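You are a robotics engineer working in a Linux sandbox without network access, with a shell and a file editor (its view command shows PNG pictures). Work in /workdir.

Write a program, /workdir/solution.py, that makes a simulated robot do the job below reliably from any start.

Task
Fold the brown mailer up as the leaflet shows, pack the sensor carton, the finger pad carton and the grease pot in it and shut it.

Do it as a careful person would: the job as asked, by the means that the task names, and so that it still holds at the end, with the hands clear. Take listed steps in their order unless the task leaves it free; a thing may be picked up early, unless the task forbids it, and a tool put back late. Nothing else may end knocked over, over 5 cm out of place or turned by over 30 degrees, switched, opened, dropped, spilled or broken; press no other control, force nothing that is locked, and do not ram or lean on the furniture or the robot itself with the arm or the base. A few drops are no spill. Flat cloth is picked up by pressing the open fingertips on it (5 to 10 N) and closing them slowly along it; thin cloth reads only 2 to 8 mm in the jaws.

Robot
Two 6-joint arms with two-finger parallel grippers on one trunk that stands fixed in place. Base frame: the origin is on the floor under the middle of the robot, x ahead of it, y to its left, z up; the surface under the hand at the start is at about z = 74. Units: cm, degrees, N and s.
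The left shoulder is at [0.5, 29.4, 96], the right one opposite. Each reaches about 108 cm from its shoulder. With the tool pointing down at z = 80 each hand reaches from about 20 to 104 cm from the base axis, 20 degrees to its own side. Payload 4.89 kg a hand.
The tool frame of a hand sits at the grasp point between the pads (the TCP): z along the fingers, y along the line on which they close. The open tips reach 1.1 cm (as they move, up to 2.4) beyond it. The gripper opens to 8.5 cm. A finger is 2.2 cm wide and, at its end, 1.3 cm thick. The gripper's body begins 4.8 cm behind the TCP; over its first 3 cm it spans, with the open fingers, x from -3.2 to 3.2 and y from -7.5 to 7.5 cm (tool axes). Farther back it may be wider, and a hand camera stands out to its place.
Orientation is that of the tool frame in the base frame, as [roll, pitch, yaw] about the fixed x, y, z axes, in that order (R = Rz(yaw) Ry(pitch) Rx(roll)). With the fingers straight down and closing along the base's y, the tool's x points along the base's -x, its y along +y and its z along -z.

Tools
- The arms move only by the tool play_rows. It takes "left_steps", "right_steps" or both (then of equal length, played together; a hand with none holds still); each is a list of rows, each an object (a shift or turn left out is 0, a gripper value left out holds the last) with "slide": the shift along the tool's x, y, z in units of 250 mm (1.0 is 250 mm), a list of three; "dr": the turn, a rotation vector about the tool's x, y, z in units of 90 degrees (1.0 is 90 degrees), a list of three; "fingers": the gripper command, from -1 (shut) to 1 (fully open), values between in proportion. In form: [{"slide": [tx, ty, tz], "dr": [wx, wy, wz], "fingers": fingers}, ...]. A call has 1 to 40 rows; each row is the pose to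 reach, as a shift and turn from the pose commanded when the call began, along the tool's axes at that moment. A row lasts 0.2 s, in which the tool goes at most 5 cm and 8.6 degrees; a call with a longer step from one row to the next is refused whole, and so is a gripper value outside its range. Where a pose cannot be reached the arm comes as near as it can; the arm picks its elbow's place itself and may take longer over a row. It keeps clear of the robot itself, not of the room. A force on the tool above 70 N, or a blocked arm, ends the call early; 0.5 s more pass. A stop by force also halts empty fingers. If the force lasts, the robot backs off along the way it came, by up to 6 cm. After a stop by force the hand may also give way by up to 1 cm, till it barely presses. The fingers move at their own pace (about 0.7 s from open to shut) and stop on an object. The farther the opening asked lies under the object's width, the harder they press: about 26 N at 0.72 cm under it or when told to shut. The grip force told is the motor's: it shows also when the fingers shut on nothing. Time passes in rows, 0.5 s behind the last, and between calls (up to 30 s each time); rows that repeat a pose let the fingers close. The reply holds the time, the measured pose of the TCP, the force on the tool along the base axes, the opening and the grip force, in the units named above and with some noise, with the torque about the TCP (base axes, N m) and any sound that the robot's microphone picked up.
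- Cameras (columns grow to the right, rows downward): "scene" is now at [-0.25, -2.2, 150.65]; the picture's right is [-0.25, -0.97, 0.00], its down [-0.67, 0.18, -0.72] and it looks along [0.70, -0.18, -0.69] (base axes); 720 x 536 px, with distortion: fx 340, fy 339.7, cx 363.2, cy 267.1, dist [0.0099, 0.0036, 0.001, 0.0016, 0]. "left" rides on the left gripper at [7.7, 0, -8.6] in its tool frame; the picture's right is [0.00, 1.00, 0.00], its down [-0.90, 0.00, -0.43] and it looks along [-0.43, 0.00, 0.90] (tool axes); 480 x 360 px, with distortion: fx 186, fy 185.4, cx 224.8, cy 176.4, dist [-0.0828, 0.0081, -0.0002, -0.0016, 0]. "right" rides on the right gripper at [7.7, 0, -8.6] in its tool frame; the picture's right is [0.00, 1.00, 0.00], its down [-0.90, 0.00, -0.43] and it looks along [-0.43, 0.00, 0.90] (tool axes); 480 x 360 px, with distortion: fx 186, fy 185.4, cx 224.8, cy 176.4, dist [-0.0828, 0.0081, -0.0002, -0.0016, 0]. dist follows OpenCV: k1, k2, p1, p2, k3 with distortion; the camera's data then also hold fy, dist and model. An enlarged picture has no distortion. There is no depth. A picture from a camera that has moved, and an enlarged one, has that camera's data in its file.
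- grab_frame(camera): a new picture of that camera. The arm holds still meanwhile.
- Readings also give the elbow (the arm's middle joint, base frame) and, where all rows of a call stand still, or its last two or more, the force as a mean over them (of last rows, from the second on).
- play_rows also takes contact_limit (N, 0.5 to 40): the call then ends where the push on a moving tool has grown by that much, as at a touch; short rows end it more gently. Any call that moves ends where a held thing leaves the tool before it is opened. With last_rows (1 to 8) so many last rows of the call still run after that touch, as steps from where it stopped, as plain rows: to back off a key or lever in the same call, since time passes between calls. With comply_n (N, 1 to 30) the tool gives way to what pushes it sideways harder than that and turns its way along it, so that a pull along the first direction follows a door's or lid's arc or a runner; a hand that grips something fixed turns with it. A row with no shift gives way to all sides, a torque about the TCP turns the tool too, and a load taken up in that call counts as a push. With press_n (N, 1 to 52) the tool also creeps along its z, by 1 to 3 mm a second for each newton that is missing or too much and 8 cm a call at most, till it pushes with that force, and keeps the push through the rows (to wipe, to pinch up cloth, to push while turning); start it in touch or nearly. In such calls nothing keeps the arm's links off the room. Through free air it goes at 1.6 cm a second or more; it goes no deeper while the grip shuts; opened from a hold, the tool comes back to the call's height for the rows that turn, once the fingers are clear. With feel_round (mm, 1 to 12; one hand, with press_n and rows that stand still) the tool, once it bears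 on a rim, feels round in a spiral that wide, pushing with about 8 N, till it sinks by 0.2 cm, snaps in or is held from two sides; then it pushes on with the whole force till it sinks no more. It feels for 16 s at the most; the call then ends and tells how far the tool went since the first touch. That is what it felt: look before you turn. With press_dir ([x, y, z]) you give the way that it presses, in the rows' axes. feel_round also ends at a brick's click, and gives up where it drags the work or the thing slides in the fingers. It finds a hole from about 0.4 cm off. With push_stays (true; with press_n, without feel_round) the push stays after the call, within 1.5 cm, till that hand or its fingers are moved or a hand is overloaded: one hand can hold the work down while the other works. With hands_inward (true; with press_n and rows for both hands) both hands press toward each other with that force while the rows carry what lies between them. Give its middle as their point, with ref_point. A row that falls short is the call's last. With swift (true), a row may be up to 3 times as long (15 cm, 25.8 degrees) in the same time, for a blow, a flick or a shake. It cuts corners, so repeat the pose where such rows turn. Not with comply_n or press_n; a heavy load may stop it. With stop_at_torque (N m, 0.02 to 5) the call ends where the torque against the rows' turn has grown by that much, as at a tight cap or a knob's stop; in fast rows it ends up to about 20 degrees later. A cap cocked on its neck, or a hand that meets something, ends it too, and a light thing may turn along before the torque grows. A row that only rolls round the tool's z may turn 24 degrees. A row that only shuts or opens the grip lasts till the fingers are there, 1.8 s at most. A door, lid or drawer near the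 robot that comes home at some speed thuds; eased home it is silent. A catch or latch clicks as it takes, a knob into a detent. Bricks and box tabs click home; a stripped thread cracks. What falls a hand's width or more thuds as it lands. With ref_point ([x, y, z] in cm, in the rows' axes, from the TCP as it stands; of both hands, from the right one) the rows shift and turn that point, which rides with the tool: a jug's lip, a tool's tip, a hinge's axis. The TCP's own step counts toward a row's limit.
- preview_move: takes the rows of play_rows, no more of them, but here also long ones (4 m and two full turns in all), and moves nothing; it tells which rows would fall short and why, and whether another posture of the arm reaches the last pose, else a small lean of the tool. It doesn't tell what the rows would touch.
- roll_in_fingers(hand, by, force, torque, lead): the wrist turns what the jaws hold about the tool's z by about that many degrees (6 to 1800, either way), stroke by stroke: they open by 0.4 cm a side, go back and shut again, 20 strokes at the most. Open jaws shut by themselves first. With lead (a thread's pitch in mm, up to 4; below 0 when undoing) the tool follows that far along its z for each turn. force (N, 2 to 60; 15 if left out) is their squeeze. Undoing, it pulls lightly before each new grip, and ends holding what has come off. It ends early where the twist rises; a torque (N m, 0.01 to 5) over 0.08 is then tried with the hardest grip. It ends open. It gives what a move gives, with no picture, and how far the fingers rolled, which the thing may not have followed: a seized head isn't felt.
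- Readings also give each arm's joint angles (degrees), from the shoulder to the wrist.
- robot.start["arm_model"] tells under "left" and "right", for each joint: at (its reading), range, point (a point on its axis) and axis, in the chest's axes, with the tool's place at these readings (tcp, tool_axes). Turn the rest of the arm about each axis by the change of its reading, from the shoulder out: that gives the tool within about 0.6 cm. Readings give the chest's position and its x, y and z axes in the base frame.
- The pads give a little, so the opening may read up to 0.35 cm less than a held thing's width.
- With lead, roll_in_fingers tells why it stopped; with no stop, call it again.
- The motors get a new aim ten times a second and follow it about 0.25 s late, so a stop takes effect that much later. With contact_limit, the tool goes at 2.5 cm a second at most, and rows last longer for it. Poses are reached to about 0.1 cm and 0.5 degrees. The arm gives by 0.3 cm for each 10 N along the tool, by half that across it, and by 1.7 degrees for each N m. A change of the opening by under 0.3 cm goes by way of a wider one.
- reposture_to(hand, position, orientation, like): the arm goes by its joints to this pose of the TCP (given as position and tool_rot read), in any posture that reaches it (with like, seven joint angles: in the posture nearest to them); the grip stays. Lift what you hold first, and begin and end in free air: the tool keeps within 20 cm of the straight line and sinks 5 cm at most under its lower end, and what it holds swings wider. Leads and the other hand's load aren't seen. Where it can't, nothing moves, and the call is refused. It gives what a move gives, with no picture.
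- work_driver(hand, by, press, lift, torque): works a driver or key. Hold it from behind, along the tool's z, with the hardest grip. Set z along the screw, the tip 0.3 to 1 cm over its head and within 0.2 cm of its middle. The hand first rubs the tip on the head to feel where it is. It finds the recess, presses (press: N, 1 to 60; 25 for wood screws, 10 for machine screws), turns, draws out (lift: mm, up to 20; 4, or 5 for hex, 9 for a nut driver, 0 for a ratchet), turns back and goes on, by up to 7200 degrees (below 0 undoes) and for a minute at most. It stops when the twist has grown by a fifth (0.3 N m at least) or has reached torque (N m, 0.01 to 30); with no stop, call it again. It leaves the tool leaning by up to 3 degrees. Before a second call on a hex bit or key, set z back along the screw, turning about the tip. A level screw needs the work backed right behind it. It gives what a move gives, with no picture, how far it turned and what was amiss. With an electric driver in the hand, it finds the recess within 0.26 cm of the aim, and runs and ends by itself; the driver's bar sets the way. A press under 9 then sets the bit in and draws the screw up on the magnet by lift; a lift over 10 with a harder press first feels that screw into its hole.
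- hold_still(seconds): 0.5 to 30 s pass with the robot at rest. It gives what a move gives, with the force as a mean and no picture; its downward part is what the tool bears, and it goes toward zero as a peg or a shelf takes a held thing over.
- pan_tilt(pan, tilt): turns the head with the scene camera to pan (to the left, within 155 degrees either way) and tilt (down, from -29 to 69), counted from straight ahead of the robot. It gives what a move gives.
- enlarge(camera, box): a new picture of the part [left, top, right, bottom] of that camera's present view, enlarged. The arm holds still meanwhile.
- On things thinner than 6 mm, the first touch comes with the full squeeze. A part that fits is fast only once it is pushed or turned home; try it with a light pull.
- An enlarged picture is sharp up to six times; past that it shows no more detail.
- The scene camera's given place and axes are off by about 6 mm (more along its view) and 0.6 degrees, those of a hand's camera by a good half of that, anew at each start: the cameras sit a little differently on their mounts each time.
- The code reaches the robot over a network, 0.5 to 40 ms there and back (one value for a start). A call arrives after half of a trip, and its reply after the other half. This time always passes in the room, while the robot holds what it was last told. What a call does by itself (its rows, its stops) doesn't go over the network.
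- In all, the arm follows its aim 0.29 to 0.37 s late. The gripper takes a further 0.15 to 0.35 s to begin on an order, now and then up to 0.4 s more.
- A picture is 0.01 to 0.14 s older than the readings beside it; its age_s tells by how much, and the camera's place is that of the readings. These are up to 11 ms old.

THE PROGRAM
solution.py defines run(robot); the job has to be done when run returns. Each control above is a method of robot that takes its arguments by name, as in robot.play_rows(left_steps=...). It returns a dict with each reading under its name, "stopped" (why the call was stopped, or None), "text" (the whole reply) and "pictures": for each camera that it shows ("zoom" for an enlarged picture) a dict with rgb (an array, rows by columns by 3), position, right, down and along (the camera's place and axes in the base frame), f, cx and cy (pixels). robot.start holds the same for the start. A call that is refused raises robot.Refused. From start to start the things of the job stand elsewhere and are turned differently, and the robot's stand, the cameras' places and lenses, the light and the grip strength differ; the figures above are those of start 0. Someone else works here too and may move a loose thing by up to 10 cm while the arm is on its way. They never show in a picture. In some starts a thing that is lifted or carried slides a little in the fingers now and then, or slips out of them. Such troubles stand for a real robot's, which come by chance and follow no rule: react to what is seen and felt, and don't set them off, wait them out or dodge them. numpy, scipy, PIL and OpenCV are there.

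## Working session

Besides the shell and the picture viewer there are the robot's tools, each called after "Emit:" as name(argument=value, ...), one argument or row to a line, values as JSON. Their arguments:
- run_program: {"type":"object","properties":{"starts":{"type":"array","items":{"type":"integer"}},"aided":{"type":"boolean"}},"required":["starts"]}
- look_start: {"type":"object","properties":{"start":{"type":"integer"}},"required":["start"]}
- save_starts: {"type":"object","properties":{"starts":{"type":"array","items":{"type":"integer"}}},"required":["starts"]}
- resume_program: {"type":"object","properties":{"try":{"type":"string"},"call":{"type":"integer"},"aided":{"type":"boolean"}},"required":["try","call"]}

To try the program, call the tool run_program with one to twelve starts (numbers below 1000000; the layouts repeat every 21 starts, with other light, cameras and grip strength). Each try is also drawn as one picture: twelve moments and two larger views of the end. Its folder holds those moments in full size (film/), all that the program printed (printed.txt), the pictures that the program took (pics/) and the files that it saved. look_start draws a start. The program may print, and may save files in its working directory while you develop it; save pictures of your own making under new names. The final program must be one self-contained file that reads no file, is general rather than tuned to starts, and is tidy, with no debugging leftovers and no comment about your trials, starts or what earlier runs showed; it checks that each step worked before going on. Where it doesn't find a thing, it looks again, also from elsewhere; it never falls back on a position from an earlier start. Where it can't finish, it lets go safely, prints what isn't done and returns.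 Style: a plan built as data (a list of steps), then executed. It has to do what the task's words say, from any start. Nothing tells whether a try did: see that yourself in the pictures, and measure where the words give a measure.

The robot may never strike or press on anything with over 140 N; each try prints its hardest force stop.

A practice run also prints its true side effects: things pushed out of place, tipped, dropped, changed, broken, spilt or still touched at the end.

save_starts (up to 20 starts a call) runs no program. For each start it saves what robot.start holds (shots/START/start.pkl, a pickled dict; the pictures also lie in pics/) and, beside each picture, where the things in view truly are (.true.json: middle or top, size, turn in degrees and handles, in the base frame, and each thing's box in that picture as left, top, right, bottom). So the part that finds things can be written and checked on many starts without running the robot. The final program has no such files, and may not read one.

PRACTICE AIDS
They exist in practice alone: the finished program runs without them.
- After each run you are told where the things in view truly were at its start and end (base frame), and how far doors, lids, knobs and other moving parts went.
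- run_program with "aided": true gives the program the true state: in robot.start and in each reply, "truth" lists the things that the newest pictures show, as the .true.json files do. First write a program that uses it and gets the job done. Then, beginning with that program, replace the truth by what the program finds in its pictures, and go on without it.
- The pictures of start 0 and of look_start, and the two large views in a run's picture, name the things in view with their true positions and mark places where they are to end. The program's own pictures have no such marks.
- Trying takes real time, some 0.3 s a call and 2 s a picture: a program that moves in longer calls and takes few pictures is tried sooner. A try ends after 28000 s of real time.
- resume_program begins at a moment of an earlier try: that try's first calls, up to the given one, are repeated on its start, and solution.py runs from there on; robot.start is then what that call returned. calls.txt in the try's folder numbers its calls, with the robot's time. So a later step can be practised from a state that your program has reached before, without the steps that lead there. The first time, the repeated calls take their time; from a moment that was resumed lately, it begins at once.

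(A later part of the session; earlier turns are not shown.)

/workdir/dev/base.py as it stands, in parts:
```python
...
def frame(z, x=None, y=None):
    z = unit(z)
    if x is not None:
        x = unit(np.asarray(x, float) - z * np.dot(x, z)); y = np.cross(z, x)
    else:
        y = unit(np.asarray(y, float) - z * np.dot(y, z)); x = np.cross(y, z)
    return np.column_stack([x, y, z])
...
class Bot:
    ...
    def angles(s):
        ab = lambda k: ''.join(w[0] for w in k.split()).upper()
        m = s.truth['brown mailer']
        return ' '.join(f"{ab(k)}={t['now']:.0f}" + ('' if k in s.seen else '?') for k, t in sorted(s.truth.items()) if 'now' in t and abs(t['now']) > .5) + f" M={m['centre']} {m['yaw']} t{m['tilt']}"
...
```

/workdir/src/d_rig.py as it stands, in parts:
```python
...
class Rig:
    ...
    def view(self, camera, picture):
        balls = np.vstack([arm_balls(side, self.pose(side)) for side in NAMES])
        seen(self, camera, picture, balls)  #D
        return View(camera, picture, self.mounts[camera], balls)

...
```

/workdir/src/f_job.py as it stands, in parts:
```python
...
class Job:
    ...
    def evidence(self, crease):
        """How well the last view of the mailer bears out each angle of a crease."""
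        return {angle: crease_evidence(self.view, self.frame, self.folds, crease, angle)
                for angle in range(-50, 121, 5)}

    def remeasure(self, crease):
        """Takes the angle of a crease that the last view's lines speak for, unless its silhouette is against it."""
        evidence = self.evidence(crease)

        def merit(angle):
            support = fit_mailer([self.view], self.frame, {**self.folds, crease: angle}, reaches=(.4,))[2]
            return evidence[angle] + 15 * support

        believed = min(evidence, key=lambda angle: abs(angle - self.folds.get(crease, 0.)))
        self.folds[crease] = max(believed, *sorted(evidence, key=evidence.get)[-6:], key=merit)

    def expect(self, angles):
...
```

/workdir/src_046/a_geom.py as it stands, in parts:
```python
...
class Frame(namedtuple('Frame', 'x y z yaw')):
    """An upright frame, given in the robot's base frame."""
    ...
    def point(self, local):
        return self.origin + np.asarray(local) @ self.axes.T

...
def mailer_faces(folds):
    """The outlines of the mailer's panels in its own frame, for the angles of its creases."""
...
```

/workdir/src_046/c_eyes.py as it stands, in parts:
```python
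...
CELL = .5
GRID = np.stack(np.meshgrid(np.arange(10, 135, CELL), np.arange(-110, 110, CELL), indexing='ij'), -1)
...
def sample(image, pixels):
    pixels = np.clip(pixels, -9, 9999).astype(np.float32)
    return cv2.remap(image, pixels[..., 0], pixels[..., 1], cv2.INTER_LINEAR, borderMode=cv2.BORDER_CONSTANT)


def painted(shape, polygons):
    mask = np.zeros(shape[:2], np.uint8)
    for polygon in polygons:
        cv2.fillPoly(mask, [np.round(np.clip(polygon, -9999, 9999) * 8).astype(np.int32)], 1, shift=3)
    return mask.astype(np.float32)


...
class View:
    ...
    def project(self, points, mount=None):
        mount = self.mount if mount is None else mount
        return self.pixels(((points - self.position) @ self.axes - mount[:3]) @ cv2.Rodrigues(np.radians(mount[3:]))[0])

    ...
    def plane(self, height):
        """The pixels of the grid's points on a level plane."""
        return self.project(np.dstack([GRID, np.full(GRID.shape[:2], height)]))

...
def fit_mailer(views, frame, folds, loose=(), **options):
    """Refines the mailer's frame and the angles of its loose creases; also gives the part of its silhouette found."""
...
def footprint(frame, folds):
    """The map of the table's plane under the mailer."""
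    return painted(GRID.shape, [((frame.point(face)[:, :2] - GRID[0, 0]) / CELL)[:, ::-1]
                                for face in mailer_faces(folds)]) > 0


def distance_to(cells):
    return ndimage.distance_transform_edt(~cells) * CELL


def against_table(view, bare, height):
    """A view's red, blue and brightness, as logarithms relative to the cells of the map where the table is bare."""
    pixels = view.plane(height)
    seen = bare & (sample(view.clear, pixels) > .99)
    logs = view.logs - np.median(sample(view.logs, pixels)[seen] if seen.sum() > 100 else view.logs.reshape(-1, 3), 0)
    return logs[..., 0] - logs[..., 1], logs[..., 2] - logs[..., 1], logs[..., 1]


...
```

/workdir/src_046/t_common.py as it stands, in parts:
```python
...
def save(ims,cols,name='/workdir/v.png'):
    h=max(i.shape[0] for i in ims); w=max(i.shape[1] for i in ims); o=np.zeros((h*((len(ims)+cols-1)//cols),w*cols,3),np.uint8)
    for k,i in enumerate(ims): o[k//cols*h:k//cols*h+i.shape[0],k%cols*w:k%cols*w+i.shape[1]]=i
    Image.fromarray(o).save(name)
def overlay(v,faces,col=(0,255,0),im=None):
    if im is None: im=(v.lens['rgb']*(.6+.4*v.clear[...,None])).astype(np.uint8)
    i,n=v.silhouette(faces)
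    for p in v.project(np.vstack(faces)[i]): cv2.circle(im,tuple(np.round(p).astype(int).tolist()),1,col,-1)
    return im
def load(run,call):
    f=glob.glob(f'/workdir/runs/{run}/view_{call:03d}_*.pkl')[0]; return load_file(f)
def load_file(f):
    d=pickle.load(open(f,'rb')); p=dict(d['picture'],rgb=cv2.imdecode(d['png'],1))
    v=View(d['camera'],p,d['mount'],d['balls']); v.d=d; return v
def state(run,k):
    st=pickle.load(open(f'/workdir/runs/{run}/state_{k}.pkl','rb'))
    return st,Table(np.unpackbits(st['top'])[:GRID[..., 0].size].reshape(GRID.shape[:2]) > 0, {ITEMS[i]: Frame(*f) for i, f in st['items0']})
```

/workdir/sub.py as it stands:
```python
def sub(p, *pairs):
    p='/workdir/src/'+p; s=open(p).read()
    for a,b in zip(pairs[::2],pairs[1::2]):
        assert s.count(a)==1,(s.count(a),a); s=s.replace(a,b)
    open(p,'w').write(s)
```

```bash
cd /workdir; for d in runs/050_* runs/047_*; do r=$(basename $d); echo -n "$r: "; ./sec $r 4 5 160 | tr '|' '\n' | grep -E 'pinched|over' | head -3| tr '\n' '|' | cut -c1-230; echo; done; cat src/c_eyes.py
```

```text
050_start168: 104 pinched rF[-0 -3 2] ro0.19 L=-0 TF=90|108 pinched rF[-0 2 1] ro0.19 BW=86 L=4 TF=-0|110 over rF[-2 -2 8] BW=162 LBE=-74 L=-73|

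050_start169: 88 pinched rF[-0 0 1] ro0.19 L=-0 TF=90|92 pinched ro0.23 BW=88 L=4 TF=-1|94 over rF[-2 -1 4] BW=160 LBE=-69 L=-71|

050_start170: 70 pinched lF[1 -2 -0] lo0.18 L=0 TF=90|74 pinched lF[1 2 0] lo0.25 BW=88 L=3 TF=-1|76 over lF[3 0 4] BW=160 L=-71 RBE=-70|

050_start171: 92 pinched ro0.22 L=0 TF=90|96 pinched rF[-1 1 -0] ro0.21 BW=87 L=4 TF=-1 e[-0.04 -0.03 -0.8]|98 over rF[-2 -0 6] BW=161 LBE=-72 L=-72|

050_start172: 80 pinched ro0.21 TF=89|84 pinched ro0.21 BW=89 TF=-1|86 over rF[0 0 6] BW=162 LBE=-74 L=-72|

050_start173: 69 pinched rF[-2 1 0] ro0.21 L=0 TF=90|73 pinched rF[0 2 2] ro0.21 BW=89 TF=-0 e[-0.02 -0.02 -1.3]|75 over rF[1 -0 6] BW=162 LBE=-74 L=-72|

050_start176: 79 pinched rF[0 3 -1] ro0.20 L=0 TF=90|83 pinched rF[-1 0 1] ro0.24 BW=88 L=3 TF=-1 e[0.23 0.01 -1.4]|85 over rF[-4 0 6] BW=162 LBE=-74 L=-73|

050_start179: 118 pinched lF[0 -2 1] lo0.17 L=-0 TF=89|122 pinched lF[3 1 1] lo0.19 BW=53 L=55 TF=-18|124 over L=94 TF=-56|

050_start180: 58 pinched lF[1 -1 1] lo0.20 L=0 TF=90|62 pinched lF[0 1 2] lo0.21 BW=87 L=4 TF=-1 e[-0.10 -0.10 1.0]|64 over lF[2 -0 7] BW=161 L=-72 RBE=-72|

050_start182: 78 pinched lF[3 -3 2] lo0.20 L=-0 TF=90|83 pinched lF[4 2 0] lo0.25 BW=88 L=3 TF=-1 e[-0.12 -0.08 1.1]|85 over lF[3 -1 6] BW=162 L=-73 RBE=-74|

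050_start185: 80 pinched lF[0 -1 2] lo0.17 L=-0 TF=90|84 pinched lF[-1 1 2] lo0.19 BW=86 L=4 TF=-0|86 over lF[-2 1 8] BW=163 L=-74 RBE=-78|

050_start188: 91 pinched rF[0 1 0] ro0.23 L=0 TF=90|95 pinched ro0.21 BW=89 TF=-0|97 over rF[-1 -1 8] BW=162 LBE=-75 L=-74 RBE=-75|

047_start147: 106 pinched rF[-0 2 0] ro0.19 TF=90|110 pinched ro0.23 BW=88 L=3 TF=-1|112 over rF[-2 -1 6] BW=161 LBE=-73 L=-72|

047_start148: 91 pinched rF[-0 1 1] ro0.23 TF=90|96 pinched ro0.20 BW=88 TF=-1|98 over rF[-0 -1 9] BW=162 LBE=-75 L=-73 RBE=-75|

047_start149: 70 pinched lF[1 -2 0] lo0.22 TF=90|74 pinched lF[0 2 0] lo0.21 BW=88 L=3 TF=-0|76 over lF[1 -1 7] BW=162 L=-73 RBE=-74|

047_start151: 80 pinched rF[-0 -4 2] ro0.22 TF=90|84 pinched rF[-1 0 0] ro0.20 BW=86 L=5 TF=-0|86 over rF[-1 -1 7] lF[1 -1 42] BW=162 LBE=-74 L=-74|

047_start155: 103 pinched rF[1 -1 0] ro0.23 TF=90|107 pinched rF[-0 2 1] ro0.20 BW=88 L=3 TF=-1|109 over rF[0 -1 7] BW=162 LBE=-74 L=-73|

047_start159: 59 pinched lo0.20 TF=90|63 pinched lo0.20 BW=88 L=3 TF=-0|65 over lF[1 0 7] BW=162 L=-73 RBE=-75|

047_start162: 101 pinched rF[0 -2 1] ro0.18 TF=90|106 pinched rF[-0 2 1] ro0.22 BW=88 TF=-1|108 over rF[3 -0 8] BW=162 LBE=-75 L=-73|

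047_start163: 91 pinched rF[-1 -3 -0] ro0.20 TF=89|95 pinched rF[-1 1 1] ro0.22 BW=88 L=3 TF=-1 e[-0.05 -0.11 -1.2]|97 over rF[-1 0 8] BW=162 LBE=-75 L=-74|

047_start164: 72 pinched lF[0 0 0] lo0.20 TF=90|76 pinched lo0.20 BW=87 L=4 TF=-0|78 over lF[2 -1 7] BW=162 L=-72 RBE=-73|

047_start165: 100 pinched rF[-1 -2 1] ro0.19 TF=90|104 pinched rF[0 1 -0] ro0.23 BW=87 L=4 TF=-1 e[0.10 -0.05 -1.1]|106 over rF[-4 -1 6] BW=161 LBE=-72 L=-73|

047_start166: 78 pinched ro0.21 TF=90|82 pinched ro0.19 BW=88 L=3 TF=-1|84 over rF[-1 1 5] BW=153 LBE=-41 L=-62|

047_start167: 87 pinched rF[0 -3 0] ro0.21 TF=90|91 pinched rF[0 2 0] ro0.19 BW=87 L=4 TF=-0|93 over rF[0 -1 7] BW=162 LBE=-73 L=-73|


# ------------------------------------------------------------------------------------------------------------ seeing

CELL = .5
GRID = np.stack(np.meshgrid(np.arange(10, 135, CELL), np.arange(-110, 110, CELL), indexing='ij'), -1)


def on_grid(values, points):
    """Reads a map of the table's plane at points."""
    index = (np.asarray(points)[..., :2] - GRID[0, 0]) / CELL
    return ndimage.map_coordinates(values, np.moveaxis(index, -1, 0), order=1, mode='nearest')


def sample(image, pixels):
    pixels = np.clip(pixels, -9, 9999).astype(np.float32)
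    return cv2.remap(image, pixels[..., 0], pixels[..., 1], cv2.INTER_LINEAR, borderMode=cv2.BORDER_CONSTANT)


def painted(shape, polygons):
    mask = np.zeros(shape[:2], np.uint8)
    for polygon in polygons:
        cv2.fillPoly(mask, [np.round(np.clip(polygon, -9999, 9999) * 8).astype(np.int32)], 1, shift=3)
    return mask.astype(np.float32)


def slopes_of(image):
    smooth = cv2.GaussianBlur(image, (0, 0), 1.)
    return np.array([cv2.Sobel(smooth, cv2.CV_32F, *order) / 8 for order in ((1, 0), (0, 1))])


class View:
    """A picture with its camera's place. The mount is that camera's error: a shift and a turn along its own axes."""

    def __init__(self, camera, picture, mount, balls):
        self.camera, self.mount, self.lens = camera, mount, picture
        self.position = np.array(picture['position'], float)
        self.axes = np.column_stack([picture['right'], picture['down'], picture['along']])
        self.logs = np.log(cv2.GaussianBlur(np.asarray(picture['rgb'], np.float32), (0, 0), .8) + 10)
        self.tone = self.logs @ np.float32([1, .3, -1])
        self.slopes = slopes_of(self.logs[..., 1])
        self.clear = np.pad(np.ones(np.subtract(self.tone.shape, 4), np.float32), 2)
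        centres = (balls[:, :3] - self.position) @ self.axes
        for centre, radius in zip(centres, balls[:, 3] * 1.2):
            if centre[2] > radius * 1.2:
                across = unit(np.cross(centre, (0, 1, 0)))
                rim = [centre + radius * (across * cos(a) + np.cross(unit(centre), across) * sin(a))
                       for a in range(0, 360, 30)]
                self.clear *= 1 - painted(self.clear.shape, [self.pixels(np.array(rim))])

    def pixels(self, rays):
        x, y = (np.clip(rays[..., i] / np.maximum(rays[..., 2], .1), -1.9, 1.9) for i in (0, 1))
        lens = self.lens
        if lens.get('dist') is not None:
            k1, k2, p1, p2, k3 = lens['dist']
            r2 = x * x + y * y
            gain = 1 + r2 * (k1 + r2 * (k2 + r2 * k3))
            x, y = (x * gain + 2 * p1 * x * y + p2 * (r2 + 2 * x * x),
                    y * gain + 2 * p2 * x * y + p1 * (r2 + 2 * y * y))
        return np.stack([lens['cx'] + lens['f'] * x, lens['cy'] + lens.get('fy', lens['f']) * y], -1) - .5

    def project(self, points, mount=None):
        mount = self.mount if mount is None else mount
        return self.pixels(((points - self.position) @ self.axes - mount[:3]) @ cv2.Rodrigues(np.radians(mount[3:]))[0])

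    def scale(self, points):
        """Pixels to a cm at the points."""
        return self.lens['f'] / np.maximum((points - self.position) @ self.axes[:, 2], 1.)

    def plane(self, height):
        """The pixels of the grid's points on a level plane."""
        return self.project(np.dstack([GRID, np.full(GRID.shape[:2], height)]))

    def silhouette(self, faces):
        """Those of the faces' outline points that lie on the visible silhouette, and their outward normals."""
        outlines = [self.project(face) for face in faces]
        mask, pixels = painted(self.tone.shape, outlines), np.vstack(outlines)
        ahead = np.vstack([np.roll(outline, -1, 0) - outline for outline in outlines])
        behind = np.vstack([outline - np.roll(outline, 1, 0) for outline in outlines])
        lengths = np.linalg.norm(ahead, axis=1) + 1e-6
        normals = ahead[:, ::-1] * (1, -1) / lengths[:, None]
        straight = (ahead * behind).sum(1) > .9 * lengths * np.linalg.norm(behind, axis=1)
        steps = np.maximum(.12 * self.scale(np.vstack(faces)), 1.3)[:, None, None] * np.array([-3, -1, 1, 3])[:, None]
        probes = pixels[:, None] + normals[:, None] * steps
        inward = sample(mask, probes) @ [1, 1, -1, -1]
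        keep = straight & (abs(inward) > 1.6) & (sample(self.clear, probes).min(1) > .5)
        return np.flatnonzero(keep), (normals * np.sign(inward)[:, None])[keep]

    def unhidden(self, points, faces):
        """Whether each of the points lies behind none of the faces."""
        rays, pixels, free = points - self.position, self.project(points)[None], np.ones(len(points), bool)
        for face in faces:
            normal = np.linalg.svd(face - face[0], full_matrices=False)[2][2]
            beyond = (points - face[0]) @ normal / (rays @ normal + 1e-9) * np.linalg.norm(rays, axis=1)
            free &= (beyond < .4) | (sample(painted(self.tone.shape, [self.project(face)]), pixels)[0] < .5)
        return free

    def edges(self, image, points, normals, reach):
        """The pixels where an image falls off along the normals within reach of the points, and how steeply."""
        if not len(points):
            return np.zeros((0, 2)), np.zeros(0)
        pixels, step = self.project(points), np.maximum(self.scale(points) * max(.05, reach / 25), .5)
        offsets = np.arange(-31, 32) * step[:, None]
        probes = pixels[:, None] + normals[:, None] * offsets[..., None]
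        falls = -ndimage.gaussian_filter1d(sample(image, probes), 2., order=1, axis=1) * 5
        falls *= ndimage.minimum_filter1d(sample(self.clear, probes), 7, axis=1) > .99
        nearness = np.exp(-.5 * (offsets / (self.scale(points) * reach)[:, None]) ** 2)
        peaks = (falls >= np.roll(falls, 1, 1)) & (falls >= np.roll(falls, -1, 1))
        rows, best = np.arange(len(points)), np.argmax((np.tanh(falls / .25) * nearness * peaks)[:, 1:-1], 1) + 1
        before, peak, after = (falls[rows, best + k] for k in (-1, 0, 1))
        fine = np.clip((after - before) / (2 * (2 * peak - before - after) + 1e-6), -.5, .5)
        return pixels + normals * (offsets[rows, best] + fine * step)[:, None], np.maximum(peak, 0)


def fit_outline(views, images, model, guess, spread, reaches=(1.5, 1., .6, .4, .3, .3)):
    """Fits a model's values, each known to within a spread, so that its silhouette lies on the images' edges.

    The model turns values into faces and the cameras' mounts. Gives the values and the part of the silhouette found.
    """
    guess, spread = np.append(guess, .05), np.append(spread, .05)
    values, support = guess.copy(), 0.
    for reach in reaches:
        faces, mounts = model(values[:-1])
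        points, matches = np.vstack(faces), []
        for view, image in zip(views, images):
            view.mount = mounts.get(view.camera, view.mount)
            index, normals = view.silhouette(faces)
            matches.append((view, index, normals, *view.edges(image, points[index], normals, reach)))

        def misses(trial):
            outlines, trial_mounts = model(trial[:-1])
            dots = np.vstack(outlines)
            return np.concatenate([((found - seen.project(dots[which], trial_mounts.get(seen.camera))) * out).sum(1)
                                   / seen.scale(dots[which]) - trial[-1] for seen, which, out, found, _ in matches])

        strength = np.clip(np.concatenate([match[-1] for match in matches]) / .06 - .3, 0, 1)
        if len(strength) < 12:
            return guess[:-1], 0.
        miss = misses(values)
        slopes = np.column_stack([(misses(values + nudge) - miss) * 100 for nudge in np.diag(spread / 100)])
        change = np.zeros(len(values))
        for _ in range(6):
            weights = strength / (1 + ((miss + slopes @ change) / (reach * .6)) ** 2) ** 2 / (reach * .6) ** 2
            normal = slopes.T @ (slopes * weights[:, None]) + np.eye(len(values))
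            change = -np.linalg.solve(normal, slopes.T @ (weights * miss) + (values - guess) / spread)
        values += change * spread
        support = np.mean(strength * (abs(miss + slopes @ change) < .25))
    return values[:-1], support


def search_mailer(views, folds, centre, radius, spin):
    """Searches the table's plane for the mailer's silhouette, within a distance and a turn of a frame."""
    field = 0
    for view in views:
        pixels = view.plane(centre.z)
        slopes = slopes_of(sample(view.tone, pixels)) * cv2.erode(sample(view.clear, pixels), np.ones((5, 5)))
        field = field + slopes / (np.hypot(*slopes) + .03)
    eye = views[0].position - centre.origin
    allowed = np.linalg.norm(GRID - centre[:2], axis=2) < radius
    faces, best = mailer_faces(folds), (-np.inf, None)
    for yaw in centre.yaw + np.arange(-spin, spin + 1, 4):
        turned = [face @ turn(UP, yaw).T for face in faces]
        shadows = [eye + (face - eye) * (eye[2] / (eye[2] - face[:, 2:])) for face in turned]
        kernels = slopes_of(painted((161, 161), [shadow[:, 1::-1] / CELL + 80 for shadow in shadows]))
        scores = sum(cv2.filter2D(part, -1, kernel) for part, kernel in zip(field, kernels)) * allowed
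        if scores.max() > best[0]:
            best = (scores.max(), Frame(*GRID[np.unravel_index(scores.argmax(), scores.shape)], centre.z, yaw))
    return best[1]


def fit_mailer(views, frame, folds, loose=(), **options):
    """Refines the mailer's frame and the angles of its loose creases; also gives the part of its silhouette found."""
    def unpack(values):
        return Frame(*values[:2], frame.z, values[2]), {**folds, **dict(zip(loose, values[3:]))}

    def model(values):
        trial, angles = unpack(values)
        return [trial.point(face) for face in mailer_faces(angles)], {}

    guess = [frame.x, frame.y, frame.yaw, *(folds.get(name, 0.) for name in loose)]
    values, support = fit_outline(views, [view.tone for view in views], model, guess, [2, 2, 5] + [8] * len(loose),
                                  **options)
    return *unpack(values), support


def crease_evidence(view, frame, folds, crease, angle):
    """How well a view's lines bear out the panels that hang on a crease, were it at an angle; below 0 they don't."""
    faces, swung = ([frame.point(face) for face in mailer_faces({**folds, crease: angle + more})] for more in (0, 10))
    points = np.vstack(faces)
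    swing = np.linalg.norm(np.vstack(swung) - points, axis=1)
    own = (swing > .15) & (KDTree(points[swing < 1e-6]).query(points)[0] > .45)
    if not own.any():
        return 0.
    along = np.vstack([view.project(np.roll(face, -1, 0)) - view.project(np.roll(face, 1, 0)) for face in faces])[own]
    points, lengths = points[own], np.linalg.norm(along, axis=1) + 1e-6
    normals, scale = along[:, ::-1] * (1, -1) / lengths[:, None], view.scale(points)
    probes = view.project(points)[:, None] + normals[:, None] * np.outer(scale, np.linspace(-.25, .25, 5))[..., None]
    across = sum(sample(slopes, probes) * normals[:, [i]] for i, slopes in enumerate(view.slopes))
    weights = lengths / scale * (sample(view.clear, probes).min(1) > .5) * view.unhidden(points, faces)
    return weights @ (np.tanh(abs(across).max(1) * scale / .3) - .4) / math.sqrt(weights.sum() + 4)


def footprint(frame, folds):
    """The map of the table's plane under the mailer."""
    return painted(GRID.shape, [((frame.point(face)[:, :2] - GRID[0, 0]) / CELL)[:, ::-1]
                                for face in mailer_faces(folds)]) > 0


def distance_to(cells):
    return ndimage.distance_transform_edt(~cells) * CELL


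def against_table(view, bare, height):
    """A view's red, blue and brightness, as logarithms relative to the cells of the map where the table is bare."""
    pixels = view.plane(height)
    seen = bare & (sample(view.clear, pixels) > .99)
    logs = view.logs - np.median(sample(view.logs, pixels)[seen] if seen.sum() > 100 else view.logs.reshape(-1, 3), 0)
    return logs[..., 0] - logs[..., 1], logs[..., 2] - logs[..., 1], logs[..., 1]


def near_sides(votes, frame):
    """The map of what lies behind those two edges of the table that face the robot."""
    steps = np.arange(-75, 75.)
    square, best = np.stack(np.meshgrid(steps, steps, [0], indexing='ij'), -1)[:, :, 0], (-np.inf, None)
    for yaw in heading(frame) - np.arange(0, 90, 1.):
        corner = frame._replace(yaw=yaw)
        sums = np.pad(on_grid(votes, corner.point(square)).cumsum(0).cumsum(1), ((1, 0), (1, 0)))
        far, left = 90, 90
        for _ in range(2):
            inner = sums[far, left] - sums[:75, [left]] - sums[far, :75] + sums[:75, :75]
            near, right = np.unravel_index(inner.argmax(), inner.shape)
            outer = sums[76:, 76:] - sums[near, 76:] - sums[76:, [right]] + sums[near, right]
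            far, left = np.add(np.unravel_index(outer.argmax(), outer.shape), 76)
        if outer.max() > best[0]:
            best = (outer.max(), Frame(*corner.point([near - 75.5, right - 75.5, 0]), yaw))
    return (((GRID - best[1][:2]) @ best[1].axes[:2, :2]) > 0).all(2)


def map_table(views, frame):
    """Maps the free part of the table top, the place of the flat blank included."""
    beside = distance_to(footprint(frame, {}))
    votes = 0
    for view in views:
        pixels = view.plane(frame.z)
        red, blue, light = (sample(image, pixels) for image in against_table(view, abs(beside - 4) < 2, frame.z))
        seen = sample(view.clear, pixels) > .99
        plain = ((abs(cv2.GaussianBlur(red - blue, (0, 0), 1.)) < .09) & (light > -.55) & (light < .25)
                 & (ndimage.gaussian_gradient_magnitude(light, 1.) < .03))
        labels = ndimage.label(ndimage.binary_opening(plain & seen, np.ones((4, 4))) | (beside < 3))[0]
        joined = (labels == labels[beside == 0].max()) & (plain | (beside < 2))
        votes = votes + np.where(ndimage.binary_dilation(joined, iterations=2), 1., np.where(plain, -.4, -1.)) * seen
    top = ((votes > 0) | (beside < 2)) & near_sides(np.clip(votes, -1, 1), frame)
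    labels = ndimage.label(ndimage.binary_closing(top, np.ones((3, 3))))[0]
    return labels == labels[beside == 0].max()


def item_images(view, item, bare, height):
    """How much each pixel has an item's colour, and guesses at its whole body, whose top may be pale with glare."""
    red, blue, light = against_table(view, bare, height)
    bright = np.clip(light / .2 - .6, 0, 1)
    strength = {'red': red - .05 + np.minimum(blue + .08, 0), 'blue': (blue - red) * .9,
                'yellow': (-blue - 1.7 * abs(red)) * (1.6 + 2.6 * bright)}[item.colour]
    colour = np.clip(strength / .25 - .3, 0, 1) * view.clear
    pale = bright * np.clip(1.7 - (red - blue) / .06, 0, 1) * view.clear
    bodies = [colour if item.round else np.minimum(colour + pale, 1)]
    if item.colour == 'yellow':
        beige = np.clip((red - blue) / .05 - .9, 0, 1) * np.clip((-blue - 1.4 * abs(red)) / .02, 0, 1) * view.clear
        bodies.append(np.minimum(bodies[0] + beige, 1))
    return colour, [np.maximum(body, ndimage.binary_fill_holes(body > .5)) for body in bodies]


def find_item(view, item, bare, height, region):
    """Looks for an item in a region of the map; gives how well it fits, from 0 to 1, and its frame."""
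    colour, bodies = item_images(view, item, bare, height)
    blobs = cv2.GaussianBlur(sample(colour, view.plane(height + item.height / 2)), (0, 0), 1.8 / CELL)
    peaks = (blobs == ndimage.maximum_filter(blobs, 9)) & (blobs > .04) & region
    faces, found = item.faces(), (0., None)
    corners = np.array([face[0] for face in faces[1:]])
    corners = np.vstack([corners, corners + UP * item.height])
    steps = np.arange(-9, 9.1, .2)

    def model(values):
        return [Frame(*values[:2], height, values[2]).point(face) for face in faces], {}

    for (x, y), body in itertools.product(GRID[peaks][np.argsort(-blobs[peaks])[:6]], bodies):
        centre = np.array([x, y, height + item.height / 2])
        pixel, scale = view.project(centre), view.scale(centre)
        window = pixel + np.stack(np.meshgrid(steps, steps), -1) * scale
        shows, clear, tinted = (sample(image, window) > .5 for image in (body, view.clear, colour))
        shows = ndimage.binary_closing(shows, np.ones((4, 4))) & (ndimage.distance_transform_edt(~tinted) < 17)
        labels = ndimage.label(shows)[0]
        blob = np.isin(labels, labels[30:61, 30:61][tinted[30:61, 30:61]]) & (labels > 0)
        weights = np.where(clear, 1., .3) * np.where(tinted, 1.5, np.where(blob, .6, 1.))

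        def match(frame):
            """The overlap of the blob with the item's silhouette."""
            hull = cv2.convexHull(((view.project(frame.point(corners)) - pixel) / scale * 5 + 45).astype(np.float32))
            inside = painted(blob.shape, [hull[:, 0]]) > 0
            return weights[inside & blob].sum() / weights[inside | blob].sum()

        best = Frame(x, y, height, 0.)
        for step in (1.2, .6, .3):
            trials = itertools.product((-step, 0, step), (-step, 0, step), range(0, 1 if item.round else 180, 15))
            best = max((Frame(best.x + dx, best.y + dy, height, yaw) for dx, dy, yaw in trials), key=match)
        values, _ = fit_outline([view], [body], model, [best.x, best.y, best.yaw], [1, 1, 15], (.6, .4, .3))
        refined = Frame(*values[:2], height, values[2])
        best = refined if match(refined) > match(best) - .05 else best
        found = max(found, (match(best), best), key=lambda each: each[0])
    return found
```

```bash
cd /workdir; ls runs/050_start185 | head -80 | tr '\n' ' '; sed -n '350,358p' runs/050_start185/calls.txt | cut -c1-260; sed -n '116,125p' runs/050_start179/calls.txt | cut -c1-260; cat src/t_common.py; cat ot; cat src/t23.py
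```

```text
calls.txt film film.png log.txt pics printed.txt solution.py state_1.pkl state_10.pkl state_11.pkl state_12.pkl state_13.pkl state_14.pkl state_15.pkl state_16.pkl state_17.pkl state_2.pkl state_3.pkl state_4.pkl state_5.pkl state_6.pkl state_7.pkl state_8.pkl state_9.pkl view_000_left.pkl view_000_right.pkl view_000_scene.pkl view_002_right.pkl view_003_left.pkl view_005_scene.pkl view_006_scene.pkl view_008_left.pkl view_016_left.pkl view_018_left.pkl view_027_left.pkl view_028_scene.pkl view_030_left.pkl view_038_left.pkl view_040_left.pkl view_048_left.pkl view_052_left.pkl view_055_left.pkl view_058_left.pkl view_060_right.pkl view_061_scene.pkl view_066_right.pkl view_093_scene.pkl view_099_right.pkl view_114_scene.pkl view_119_left.pkl view_131_scene.pkl view_136_right.pkl view_148_scene.pkl view_153_right.pkl view_181_right.pkl view_198_scene.pkl view_203_left.pkl view_238_left.pkl view_255_scene.pkl view_258_left.pkl view_266_left.pkl view_268_left.pkl view_275_left.pkl view_277_left.pkl view_284_left.pkl view_286_scene.pkl view_288_left.pkl view_296_left.pkl view_298_left.pkl view_305_left.pkl view_307_left.pkl view_315_left.pkl view_318_left.pkl view_319_left.pkl view_320_left.pkl view_322_scene.pkl view_327_right.pkl view_361_scene.pkl view_362_scene.pkl view_364_scene.pkl 350 817.2 s play_rows
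351 819.4 s play_rows
352 821.2 s play_rows
353 823.8 s play_rows
354 826.0 s play_rows
355 829.0 s play_rows
356 831.2 s play_rows
357 833.2 s play_rows
358 834.8 s play_rows
116 255.0 s play_rows
117 256.7 s play_rows
118 259.5 s play_rows
119 264.2 s play_rows
120 265.9 s play_rows
121 268.2 s play_rows
122 270.3 s play_rows
123 274.1 s play_rows
124 282.7 s hold_still
125 285.3 s play_rows
import pickle,glob,json,os,sys,time
from PIL import Image
def truth(s):
    T={}
    for f in glob.glob(f'/workdir/shots/{s}/pics/*.true.json'):
        for t in json.load(open(f))['things']: T[t['name']]=t
    return T
def read_pose(r,s):
    n=NAMES[s]; return Pose(np.array(r[n+'_position']),Rotation.from_euler('xyz',r[n+'_tool_rot'],degrees=True).as_matrix(),r[n+'_opening'])
def start_views(s):
    r=pickle.load(open(f'/workdir/shots/{s}/start.pkl','rb'))
    balls=np.vstack([arm_balls(k,read_pose(r,k)) for k in NAMES])
    return [View(c,r['pictures'][c],np.zeros(6),balls) for c in ('scene','left','right')]
STARTS=sorted(map(int,os.listdir('/workdir/shots')))
def save(ims,cols,name='/workdir/v.png'):
    h=max(i.shape[0] for i in ims); w=max(i.shape[1] for i in ims); o=np.zeros((h*((len(ims)+cols-1)//cols),w*cols,3),np.uint8)
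    for k,i in enumerate(ims): o[k//cols*h:k//cols*h+i.shape[0],k%cols*w:k%cols*w+i.shape[1]]=i
    Image.fromarray(o).save(name)
def overlay(v,faces,col=(0,255,0),im=None):
    if im is None: im=(v.lens['rgb']*(.6+.4*v.clear[...,None])).astype(np.uint8)
    i,n=v.silhouette(faces)
    for p in v.project(np.vstack(faces)[i]): cv2.circle(im,tuple(np.round(p).astype(int).tolist()),1,col,-1)
    return im
def load(run,call):
    f=glob.glob(f'/workdir/runs/{run}/view_{call:03d}_*.pkl')[0]; return load_file(f)
def load_file(f):
    d=pickle.load(open(f,'rb')); p=dict(d['picture'],rgb=cv2.imdecode(d['png'],1))
    v=View(d['camera'],p,d['mount'],d['balls']); v.d=d; return v
def state(run,k):
    st=pickle.load(open(f'/workdir/runs/{run}/state_{k}.pkl','rb'))
    return st,Table(np.unpackbits(st['top'])[:GRID[..., 0].size].reshape(GRID.shape[:2]) > 0, {ITEMS[i]: Frame(*f) for i, f in st['items0']})
#!/bin/bash
mkdir -p /tmp/fake; cd /tmp/fake; f=$1; shift; cat /workdir/src/[a-f]_*.py /workdir/src/t_common.py /workdir/src/$f > t_$$.py; python3 t_$$.py "$@"; rm t_$$.py
for run in sorted(glob.glob('/workdir/runs/04[67]*')):
    o=run[-12:]
    for stepname,e in (('fold the left ears','left'),('lock the left','right')):
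        last=None
        for f in sorted(glob.glob(run+'/view_*_scene.pkl')):
            d=pickle.load(open(f,'rb'))
            if d['step'].startswith(stepname): last=d
        if last:
            a=[last['truth'].get(f'{e} {k}',{}).get('now',np.nan) for k in ('outer wall','wall top','inner wall')]
            o+=f"  {e} {a} edge {5.2*sin(a[0])+.48*sin(a[0]+a[1])+5.09*sin(sum(a)):.2f}"
    print(o)
```

```bash
cd /workdir; cat > src/t24.py <<'EOF'
ims=[]
for run,c,folds in (('050_start185',362,{'lid':70}),('050_start170',369,{}),('050_start179',137,{}),('050_start170',373,{})):
    v=load(run,c); d=v.d; F=Frame(*d['frame']); 
    ims.append(cv2.resize(overlay(v,[F.point(f) for f in mailer_faces({**d['folds'],**folds})]),(640,476)))
save(ims,2)
EOF
./ot t24.py
```

```text
(no output)
```

View /workdir/v.png

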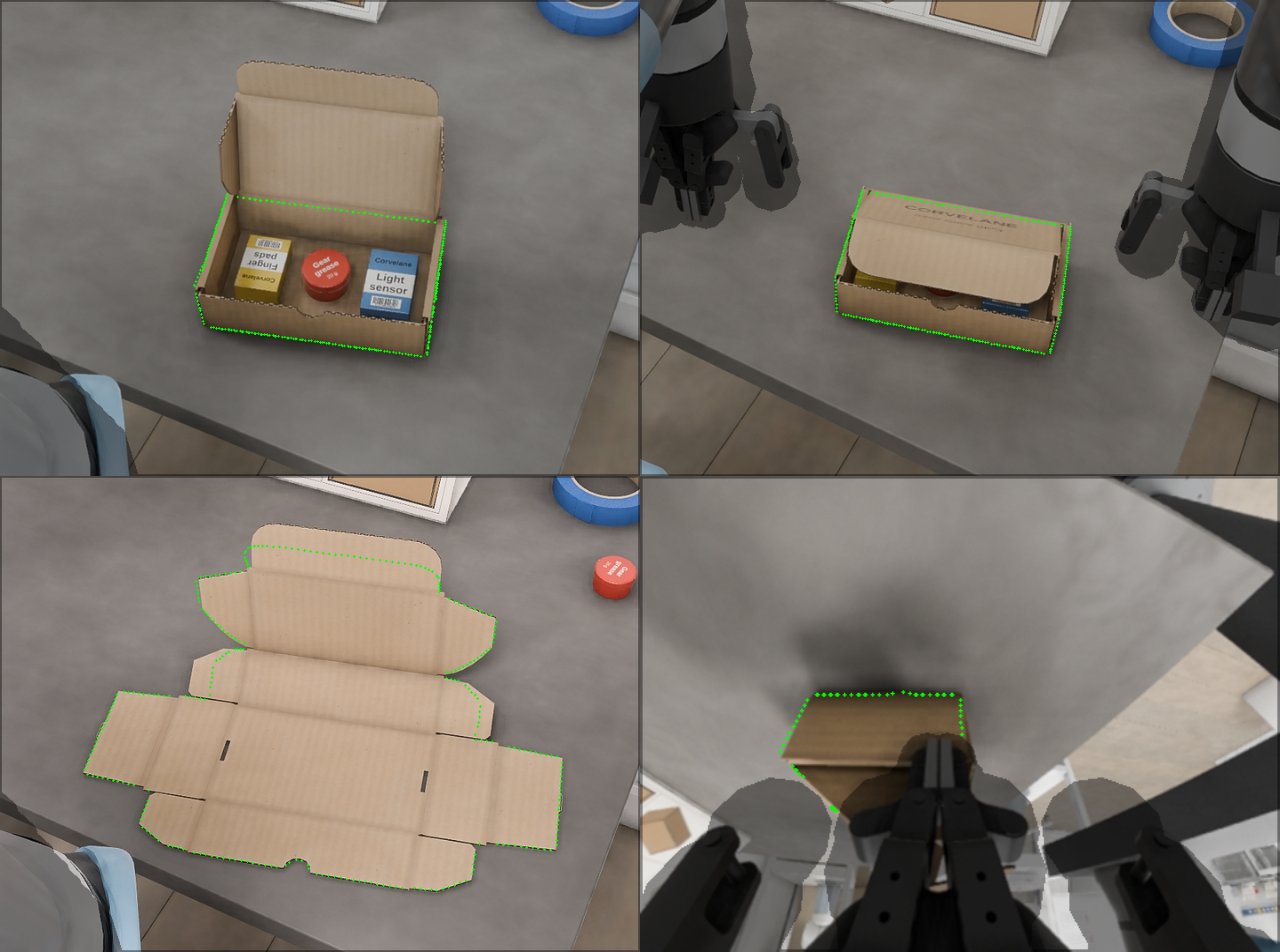

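```bash
cd /workdir; cat src/e_plans.py | sed -n 1,45p; cp -r src src_050; python3 - <<'EOF'
from sub import sub
sub('c_eyes.py', '''def near_sides(votes, frame):''', '''def card_map(view, bare, height):
    """The map of where a view shows card in front of the bare table (1), the table itself (-1), or neither (0)."""
    red, blue, _ = against_table(view, bare, height)
    return sample(np.clip((red - blue) / .1 - 1.7, -1, 1) * view.clear, view.plane(height)) * bare


def card_cover(view, card, frame, folds):
    """The area of such a map that lies behind the mailer; it is greatest for the right angles."""
    silhouette = painted(view.tone.shape, [view.project(frame.point(face)) for face in mailer_faces(folds)])
    return (sample(silhouette, view.plane(frame.z)) * card).sum() * CELL ** 2


def near_sides(votes, frame):''')
sub('f_job.py', '''        evidence = self.evidence(crease)

        def merit(angle):
            support = fit_mailer([self.view], self.frame, {**self.folds, crease: angle}, reaches=(.4,))[2]
            return evidence[angle] + 15 * support

        believed = min(evidence, key=lambda angle: abs(angle - self.folds.get(crease, 0.)))
        self.folds[crease] = max(believed, *sorted(evidence, key=evidence.get)[-6:], key=merit)
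''', '''        card = card_map(self.view, self.table.bare, self.frame.z)
        scores = {angle: score + card_cover(self.view, card, self.frame, {**self.folds, crease: angle}) / 6
                  for angle, score in self.evidence(crease).items()}

        def merit(angle):
            support = fit_mailer([self.view], self.frame, {**self.folds, crease: angle}, reaches=(.4,))[2]
            return scores[angle] + 15 * support

        believed = min(scores, key=lambda angle: abs(angle - self.folds.get(crease, 0.)))
        self.folds[crease] = max(believed, *sorted(scores, key=scores.get)[-6:], key=merit)
''', '''"""Takes the angle of a crease that the last view's lines speak for, unless its silhouette is against it."""''',
'''"""Takes the angle of a crease that the last view's lines, colours and silhouette speak for."""''')
EOF
cat > src/t25.py <<'EOF'
# remeasure after trouble: beliefs as they were, truth from the pickle
class J(Job):
    def __init__(s): pass
import collections
part=int(sys.argv[1])
for run in sorted(glob.glob('/workdir/runs/050*'))[part::3]:
    st,T=state(run.split('/')[-1],4); done=set()
    for f in sorted(glob.glob(run+'/view_*_scene.pkl')):
        v=load_file(f); d=v.d; step=d['step']
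        names={'raise the back':['back wall','lid','tuck flap'],'raise the front':['front wall'],'fold the right':['right front ear','right back ear'],'fold the left':['left front ear','left back ear'],
          "fold the lid":['lid','tuck flap'],'shut the':['lid'],'lock the left':['left outer wall']}
        k=[n for n in names if step.startswith(n)]
        if not k or not d['true']: continue
        o=f'{run[-3:]} {f[-13:-10]} {k[0][-9:]}:'
        for start in ('true','off'):
            j=J(); j.view=v; j.table=T; j.frame=Frame(*d['frame']); j.folds=dict(d['folds'])
            for n in names[k[0]]:
                if start=='off': j.folds[n]=90 if abs(d['truth'][n]['now'])<45 and n!='tuck flap' else 0
            j.frame=fit_mailer([v],j.frame,j.folds)[0]
            for rep in range(2):
              for n in names[k[0]]: j.remeasure(n)
            j.frame,j.folds,s=fit_mailer([v],j.frame,j.folds,names[k[0]])
            o+=f'  {s:.2f} '+' '.join(f"{j.folds[n]:.0f}/{d['truth'][n]['now']:.0f}"+('*' if abs(j.folds[n]-d['truth'][n]['now'])>15 else '') for n in names[k[0]])
        print(o,flush=True)
EOF
nproc; (for i in 0 1 2; do timeout 560 ./ot t25.py $i > /tmp/o$i.txt 2>&1 & done; wait); cat /tmp/o?.txt | grep -c .; cat /tmp/o?.txt | grep -E '\*|Error|line'
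```

```text
# ---------------------------------------------------------------------------------------------------------- planning

def shortfall(values, wanted):
    return np.maximum(wanted - np.asarray(values), 0)


def depth_in(cells):
    """How deep each cell lies inside the marked ones; below 0 outside."""
    return distance_to(~cells) - distance_to(cells)


class Table:
    """The free part of the table top, what stands on it, and where the items were last seen."""

    def __init__(self, top, items):
        self.items = items
        self.bare = top
        for frame in items.values():
            top = top | (np.linalg.norm(GRID - frame[:2], axis=2) < 6.5) & (self.hull(self.bare) > 0)
        top = ndimage.binary_closing(top, np.ones((5, 5)))
        self.room = depth_in(top)
        self.inside = self.hull(top)
        self.clearance = depth_in(top | (self.inside < 3))

    @staticmethod
    def hull(cells):
        return depth_in(painted(cells.shape, [cv2.convexHull(cv2.findNonZero(cells.astype(np.uint8)))[:, 0]]) > 0)

    def headroom(self, balls, height):
        """The least gap between balls and what stands on the table, taken to rise steeply from its foot."""
        above = np.maximum(balls[:, 2] - balls[:, 3] - height - 5, 0)
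        return (on_grid(self.clearance, balls) - balls[:, 3] + above * .5).min()


def near_side(frame):
    return 1 if frame.y < 15 else -1


def choose_work_frame(table, frame):
    """The place where the blank lies on free table, facing the robot, and both hands reach all round it."""
    near = near_side(frame)
    stretches = [(side, pose) for side in NAMES for pose in (
        ear_sweep(side, 1)[0], ear_sweep(side, 1)[1], ear_sweep(side, -1)[0], astride_wall(side, 11, 45, 4.5, 9),
        beyond_tab(side).raised(9), behind_wing(side, 0), on_lid(side))]
2
100
168 117  the back:  0.63 -44/90* -26/-35 80/22*  0.70 130/90* 11/-35* 10/22
168 344 d the lid:  0.74 40/-37* 120/22*  0.74 40/-37* 116/22*
168 388 d the lid:  0.98 -20/-19 63/64  0.85 6/-19* 1/64*
171 105  the back:  0.52 -47/90* -1/-36* 10/20  0.70 129/90* 14/-36* 5/20*
171 122 the front:  0.73 51/15*  0.73 51/15*
171 123 the front:  0.71 50/15*  0.71 50/15*
171 358 d the lid:  0.75 38/-36* 2/21*  0.81 41/-36* -8/21*
171 402 d the lid:  0.98 -29/-19 70/63  0.76 82/-19* -3/63*
176 092  the back:  0.66 -46/91* -9/-37* 25/21  0.70 129/91* 9/-37* 5/21*
176 326 d the lid:  0.89 41/-37* -4/21*  0.80 39/-37* 34/21
176 370 d the lid:  0.96 -27/-18 68/63  0.93 5/-18* -6/63*
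176 391 shut the:  1.00 106/89*  1.00 106/89*
182 092  the back:  0.77 -50/91* -2/-35* -5/21*  0.78 92/91 38/-35* 0/21*
182 305 d the lid:  0.76 34/-36* 3/22*  0.76 34/-36* 3/22*
182 349 d the lid:  0.95 -29/-19 62/64  0.72 12/-19* 3/64*
169 101  the back:  0.53 -44/90* -1/-33* 20/20  0.61 120/90* 17/-33* -1/20*
169 321 d the lid:  0.79 41/-35* 115/20*  0.66 42/-35* 45/20*
169 365 d the lid:  0.98 -36/-19* 78/64  0.81 -1/-19* 14/64*
172 093  the back:  0.38 -45/91* -1/-37* 0/20*  0.69 130/91* 17/-37* -5/20*
172 326 d the lid:  0.84 39/-37* 120/21*  0.84 39/-37* 35/21
172 370 d the lid:  1.00 -19/-18 61/64  0.64 41/-18* 0/64*
179 131  the back:  0.50 -53/34* -10/54* 20/-8*  0.44 -53/34* -5/54* 0/-8
179 160  the back:  0.55 -50/32* -40/58* 20/-8*  0.42 -53/32* -5/58* 0/-8
179 188  the back:  0.61 -50/31* -40/58* 20/-8*  0.54 -53/31* 1/58* 0/-8
179 216  the back:  0.54 -52/31* -10/59* 20/-8*  0.44 -53/31* -5/59* 0/-8
185 093  the back:  0.70 -45/92* -5/-35* 30/21  0.68 93/92 36/-35* 0/21*
170 083  the back:  0.73 -49/90* -1/-33* 20/20  0.67 128/90* 4/-33* -8/20*
170 304 d the lid:  0.72 34/-35* 48/20*  0.72 34/-35* 58/20*
170 348 d the lid:  1.00 -30/-17 69/63  0.69 14/-17* -3/63*
170 369 shut the:  1.00 80/61*  1.00 80/61*
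173 082  the back:  0.58 -47/90* -1/-36* 10/20  0.71 129/90* 13/-36* 5/20*
173 314 d the lid:  0.87 37/-36* 6/21*  0.78 38/-36* 38/21*
173 358 d the lid:  1.00 -26/-19 64/63  0.94 6/-19* -11/63*
180 071  the back:  0.40 -46/91* -1/-34* 0/21*  0.85 92/91 43/-34* 40/21*
180 299 d the lid:  0.78 39/-36* 2/21*  0.83 39/-36* 5/21*
180 343 d the lid:  0.97 -31/-20 69/63  0.79 -2/-20* 11/63*
188 104  the back:  0.68 -47/91* -8/-35* 20/20  0.69 128/91* 11/-35* 0/20*
188 335 d the lid:  0.80 36/-37* 116/21*  0.80 36/-37* 121/21*
188 379 d the lid:  0.98 -19/-20 58/64  0.81 89/-20* -25/64*
```

```bash
cd /workdir; cat > src/t26.py <<'EOF'
ims=[]
for run,c in (('050_start168',344),('050_start179',131),('050_start171',122),('050_start176',391)):
    v=load(run,c); d=v.d; F=Frame(*d['frame']); st,T=state(run,4)
    red,blue,_=against_table(v,T.bare&(distance_to(footprint(F,{}))>2),74)
    ims.append(cv2.resize(v.lens['rgb'],(400,300)))
    x=np.clip((red-blue)*400+64,0,255).astype(np.uint8); ims.append(cv2.resize(np.dstack([x]*3),(400,300)))
    m=card_map(v,T.bare,74); i,j=np.round((np.array(F[:2])-GRID[0,0])/CELL).astype(int)
    x=((m[max(0,i-75):i+75,j-100:j+100][::-1,::-1]+1)*127).astype(np.uint8); ims.append(np.dstack([x]*3).repeat(2,0).repeat(2,1))
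save(ims,3)
EOF
./ot t26.py
```

```text
(no output)
```

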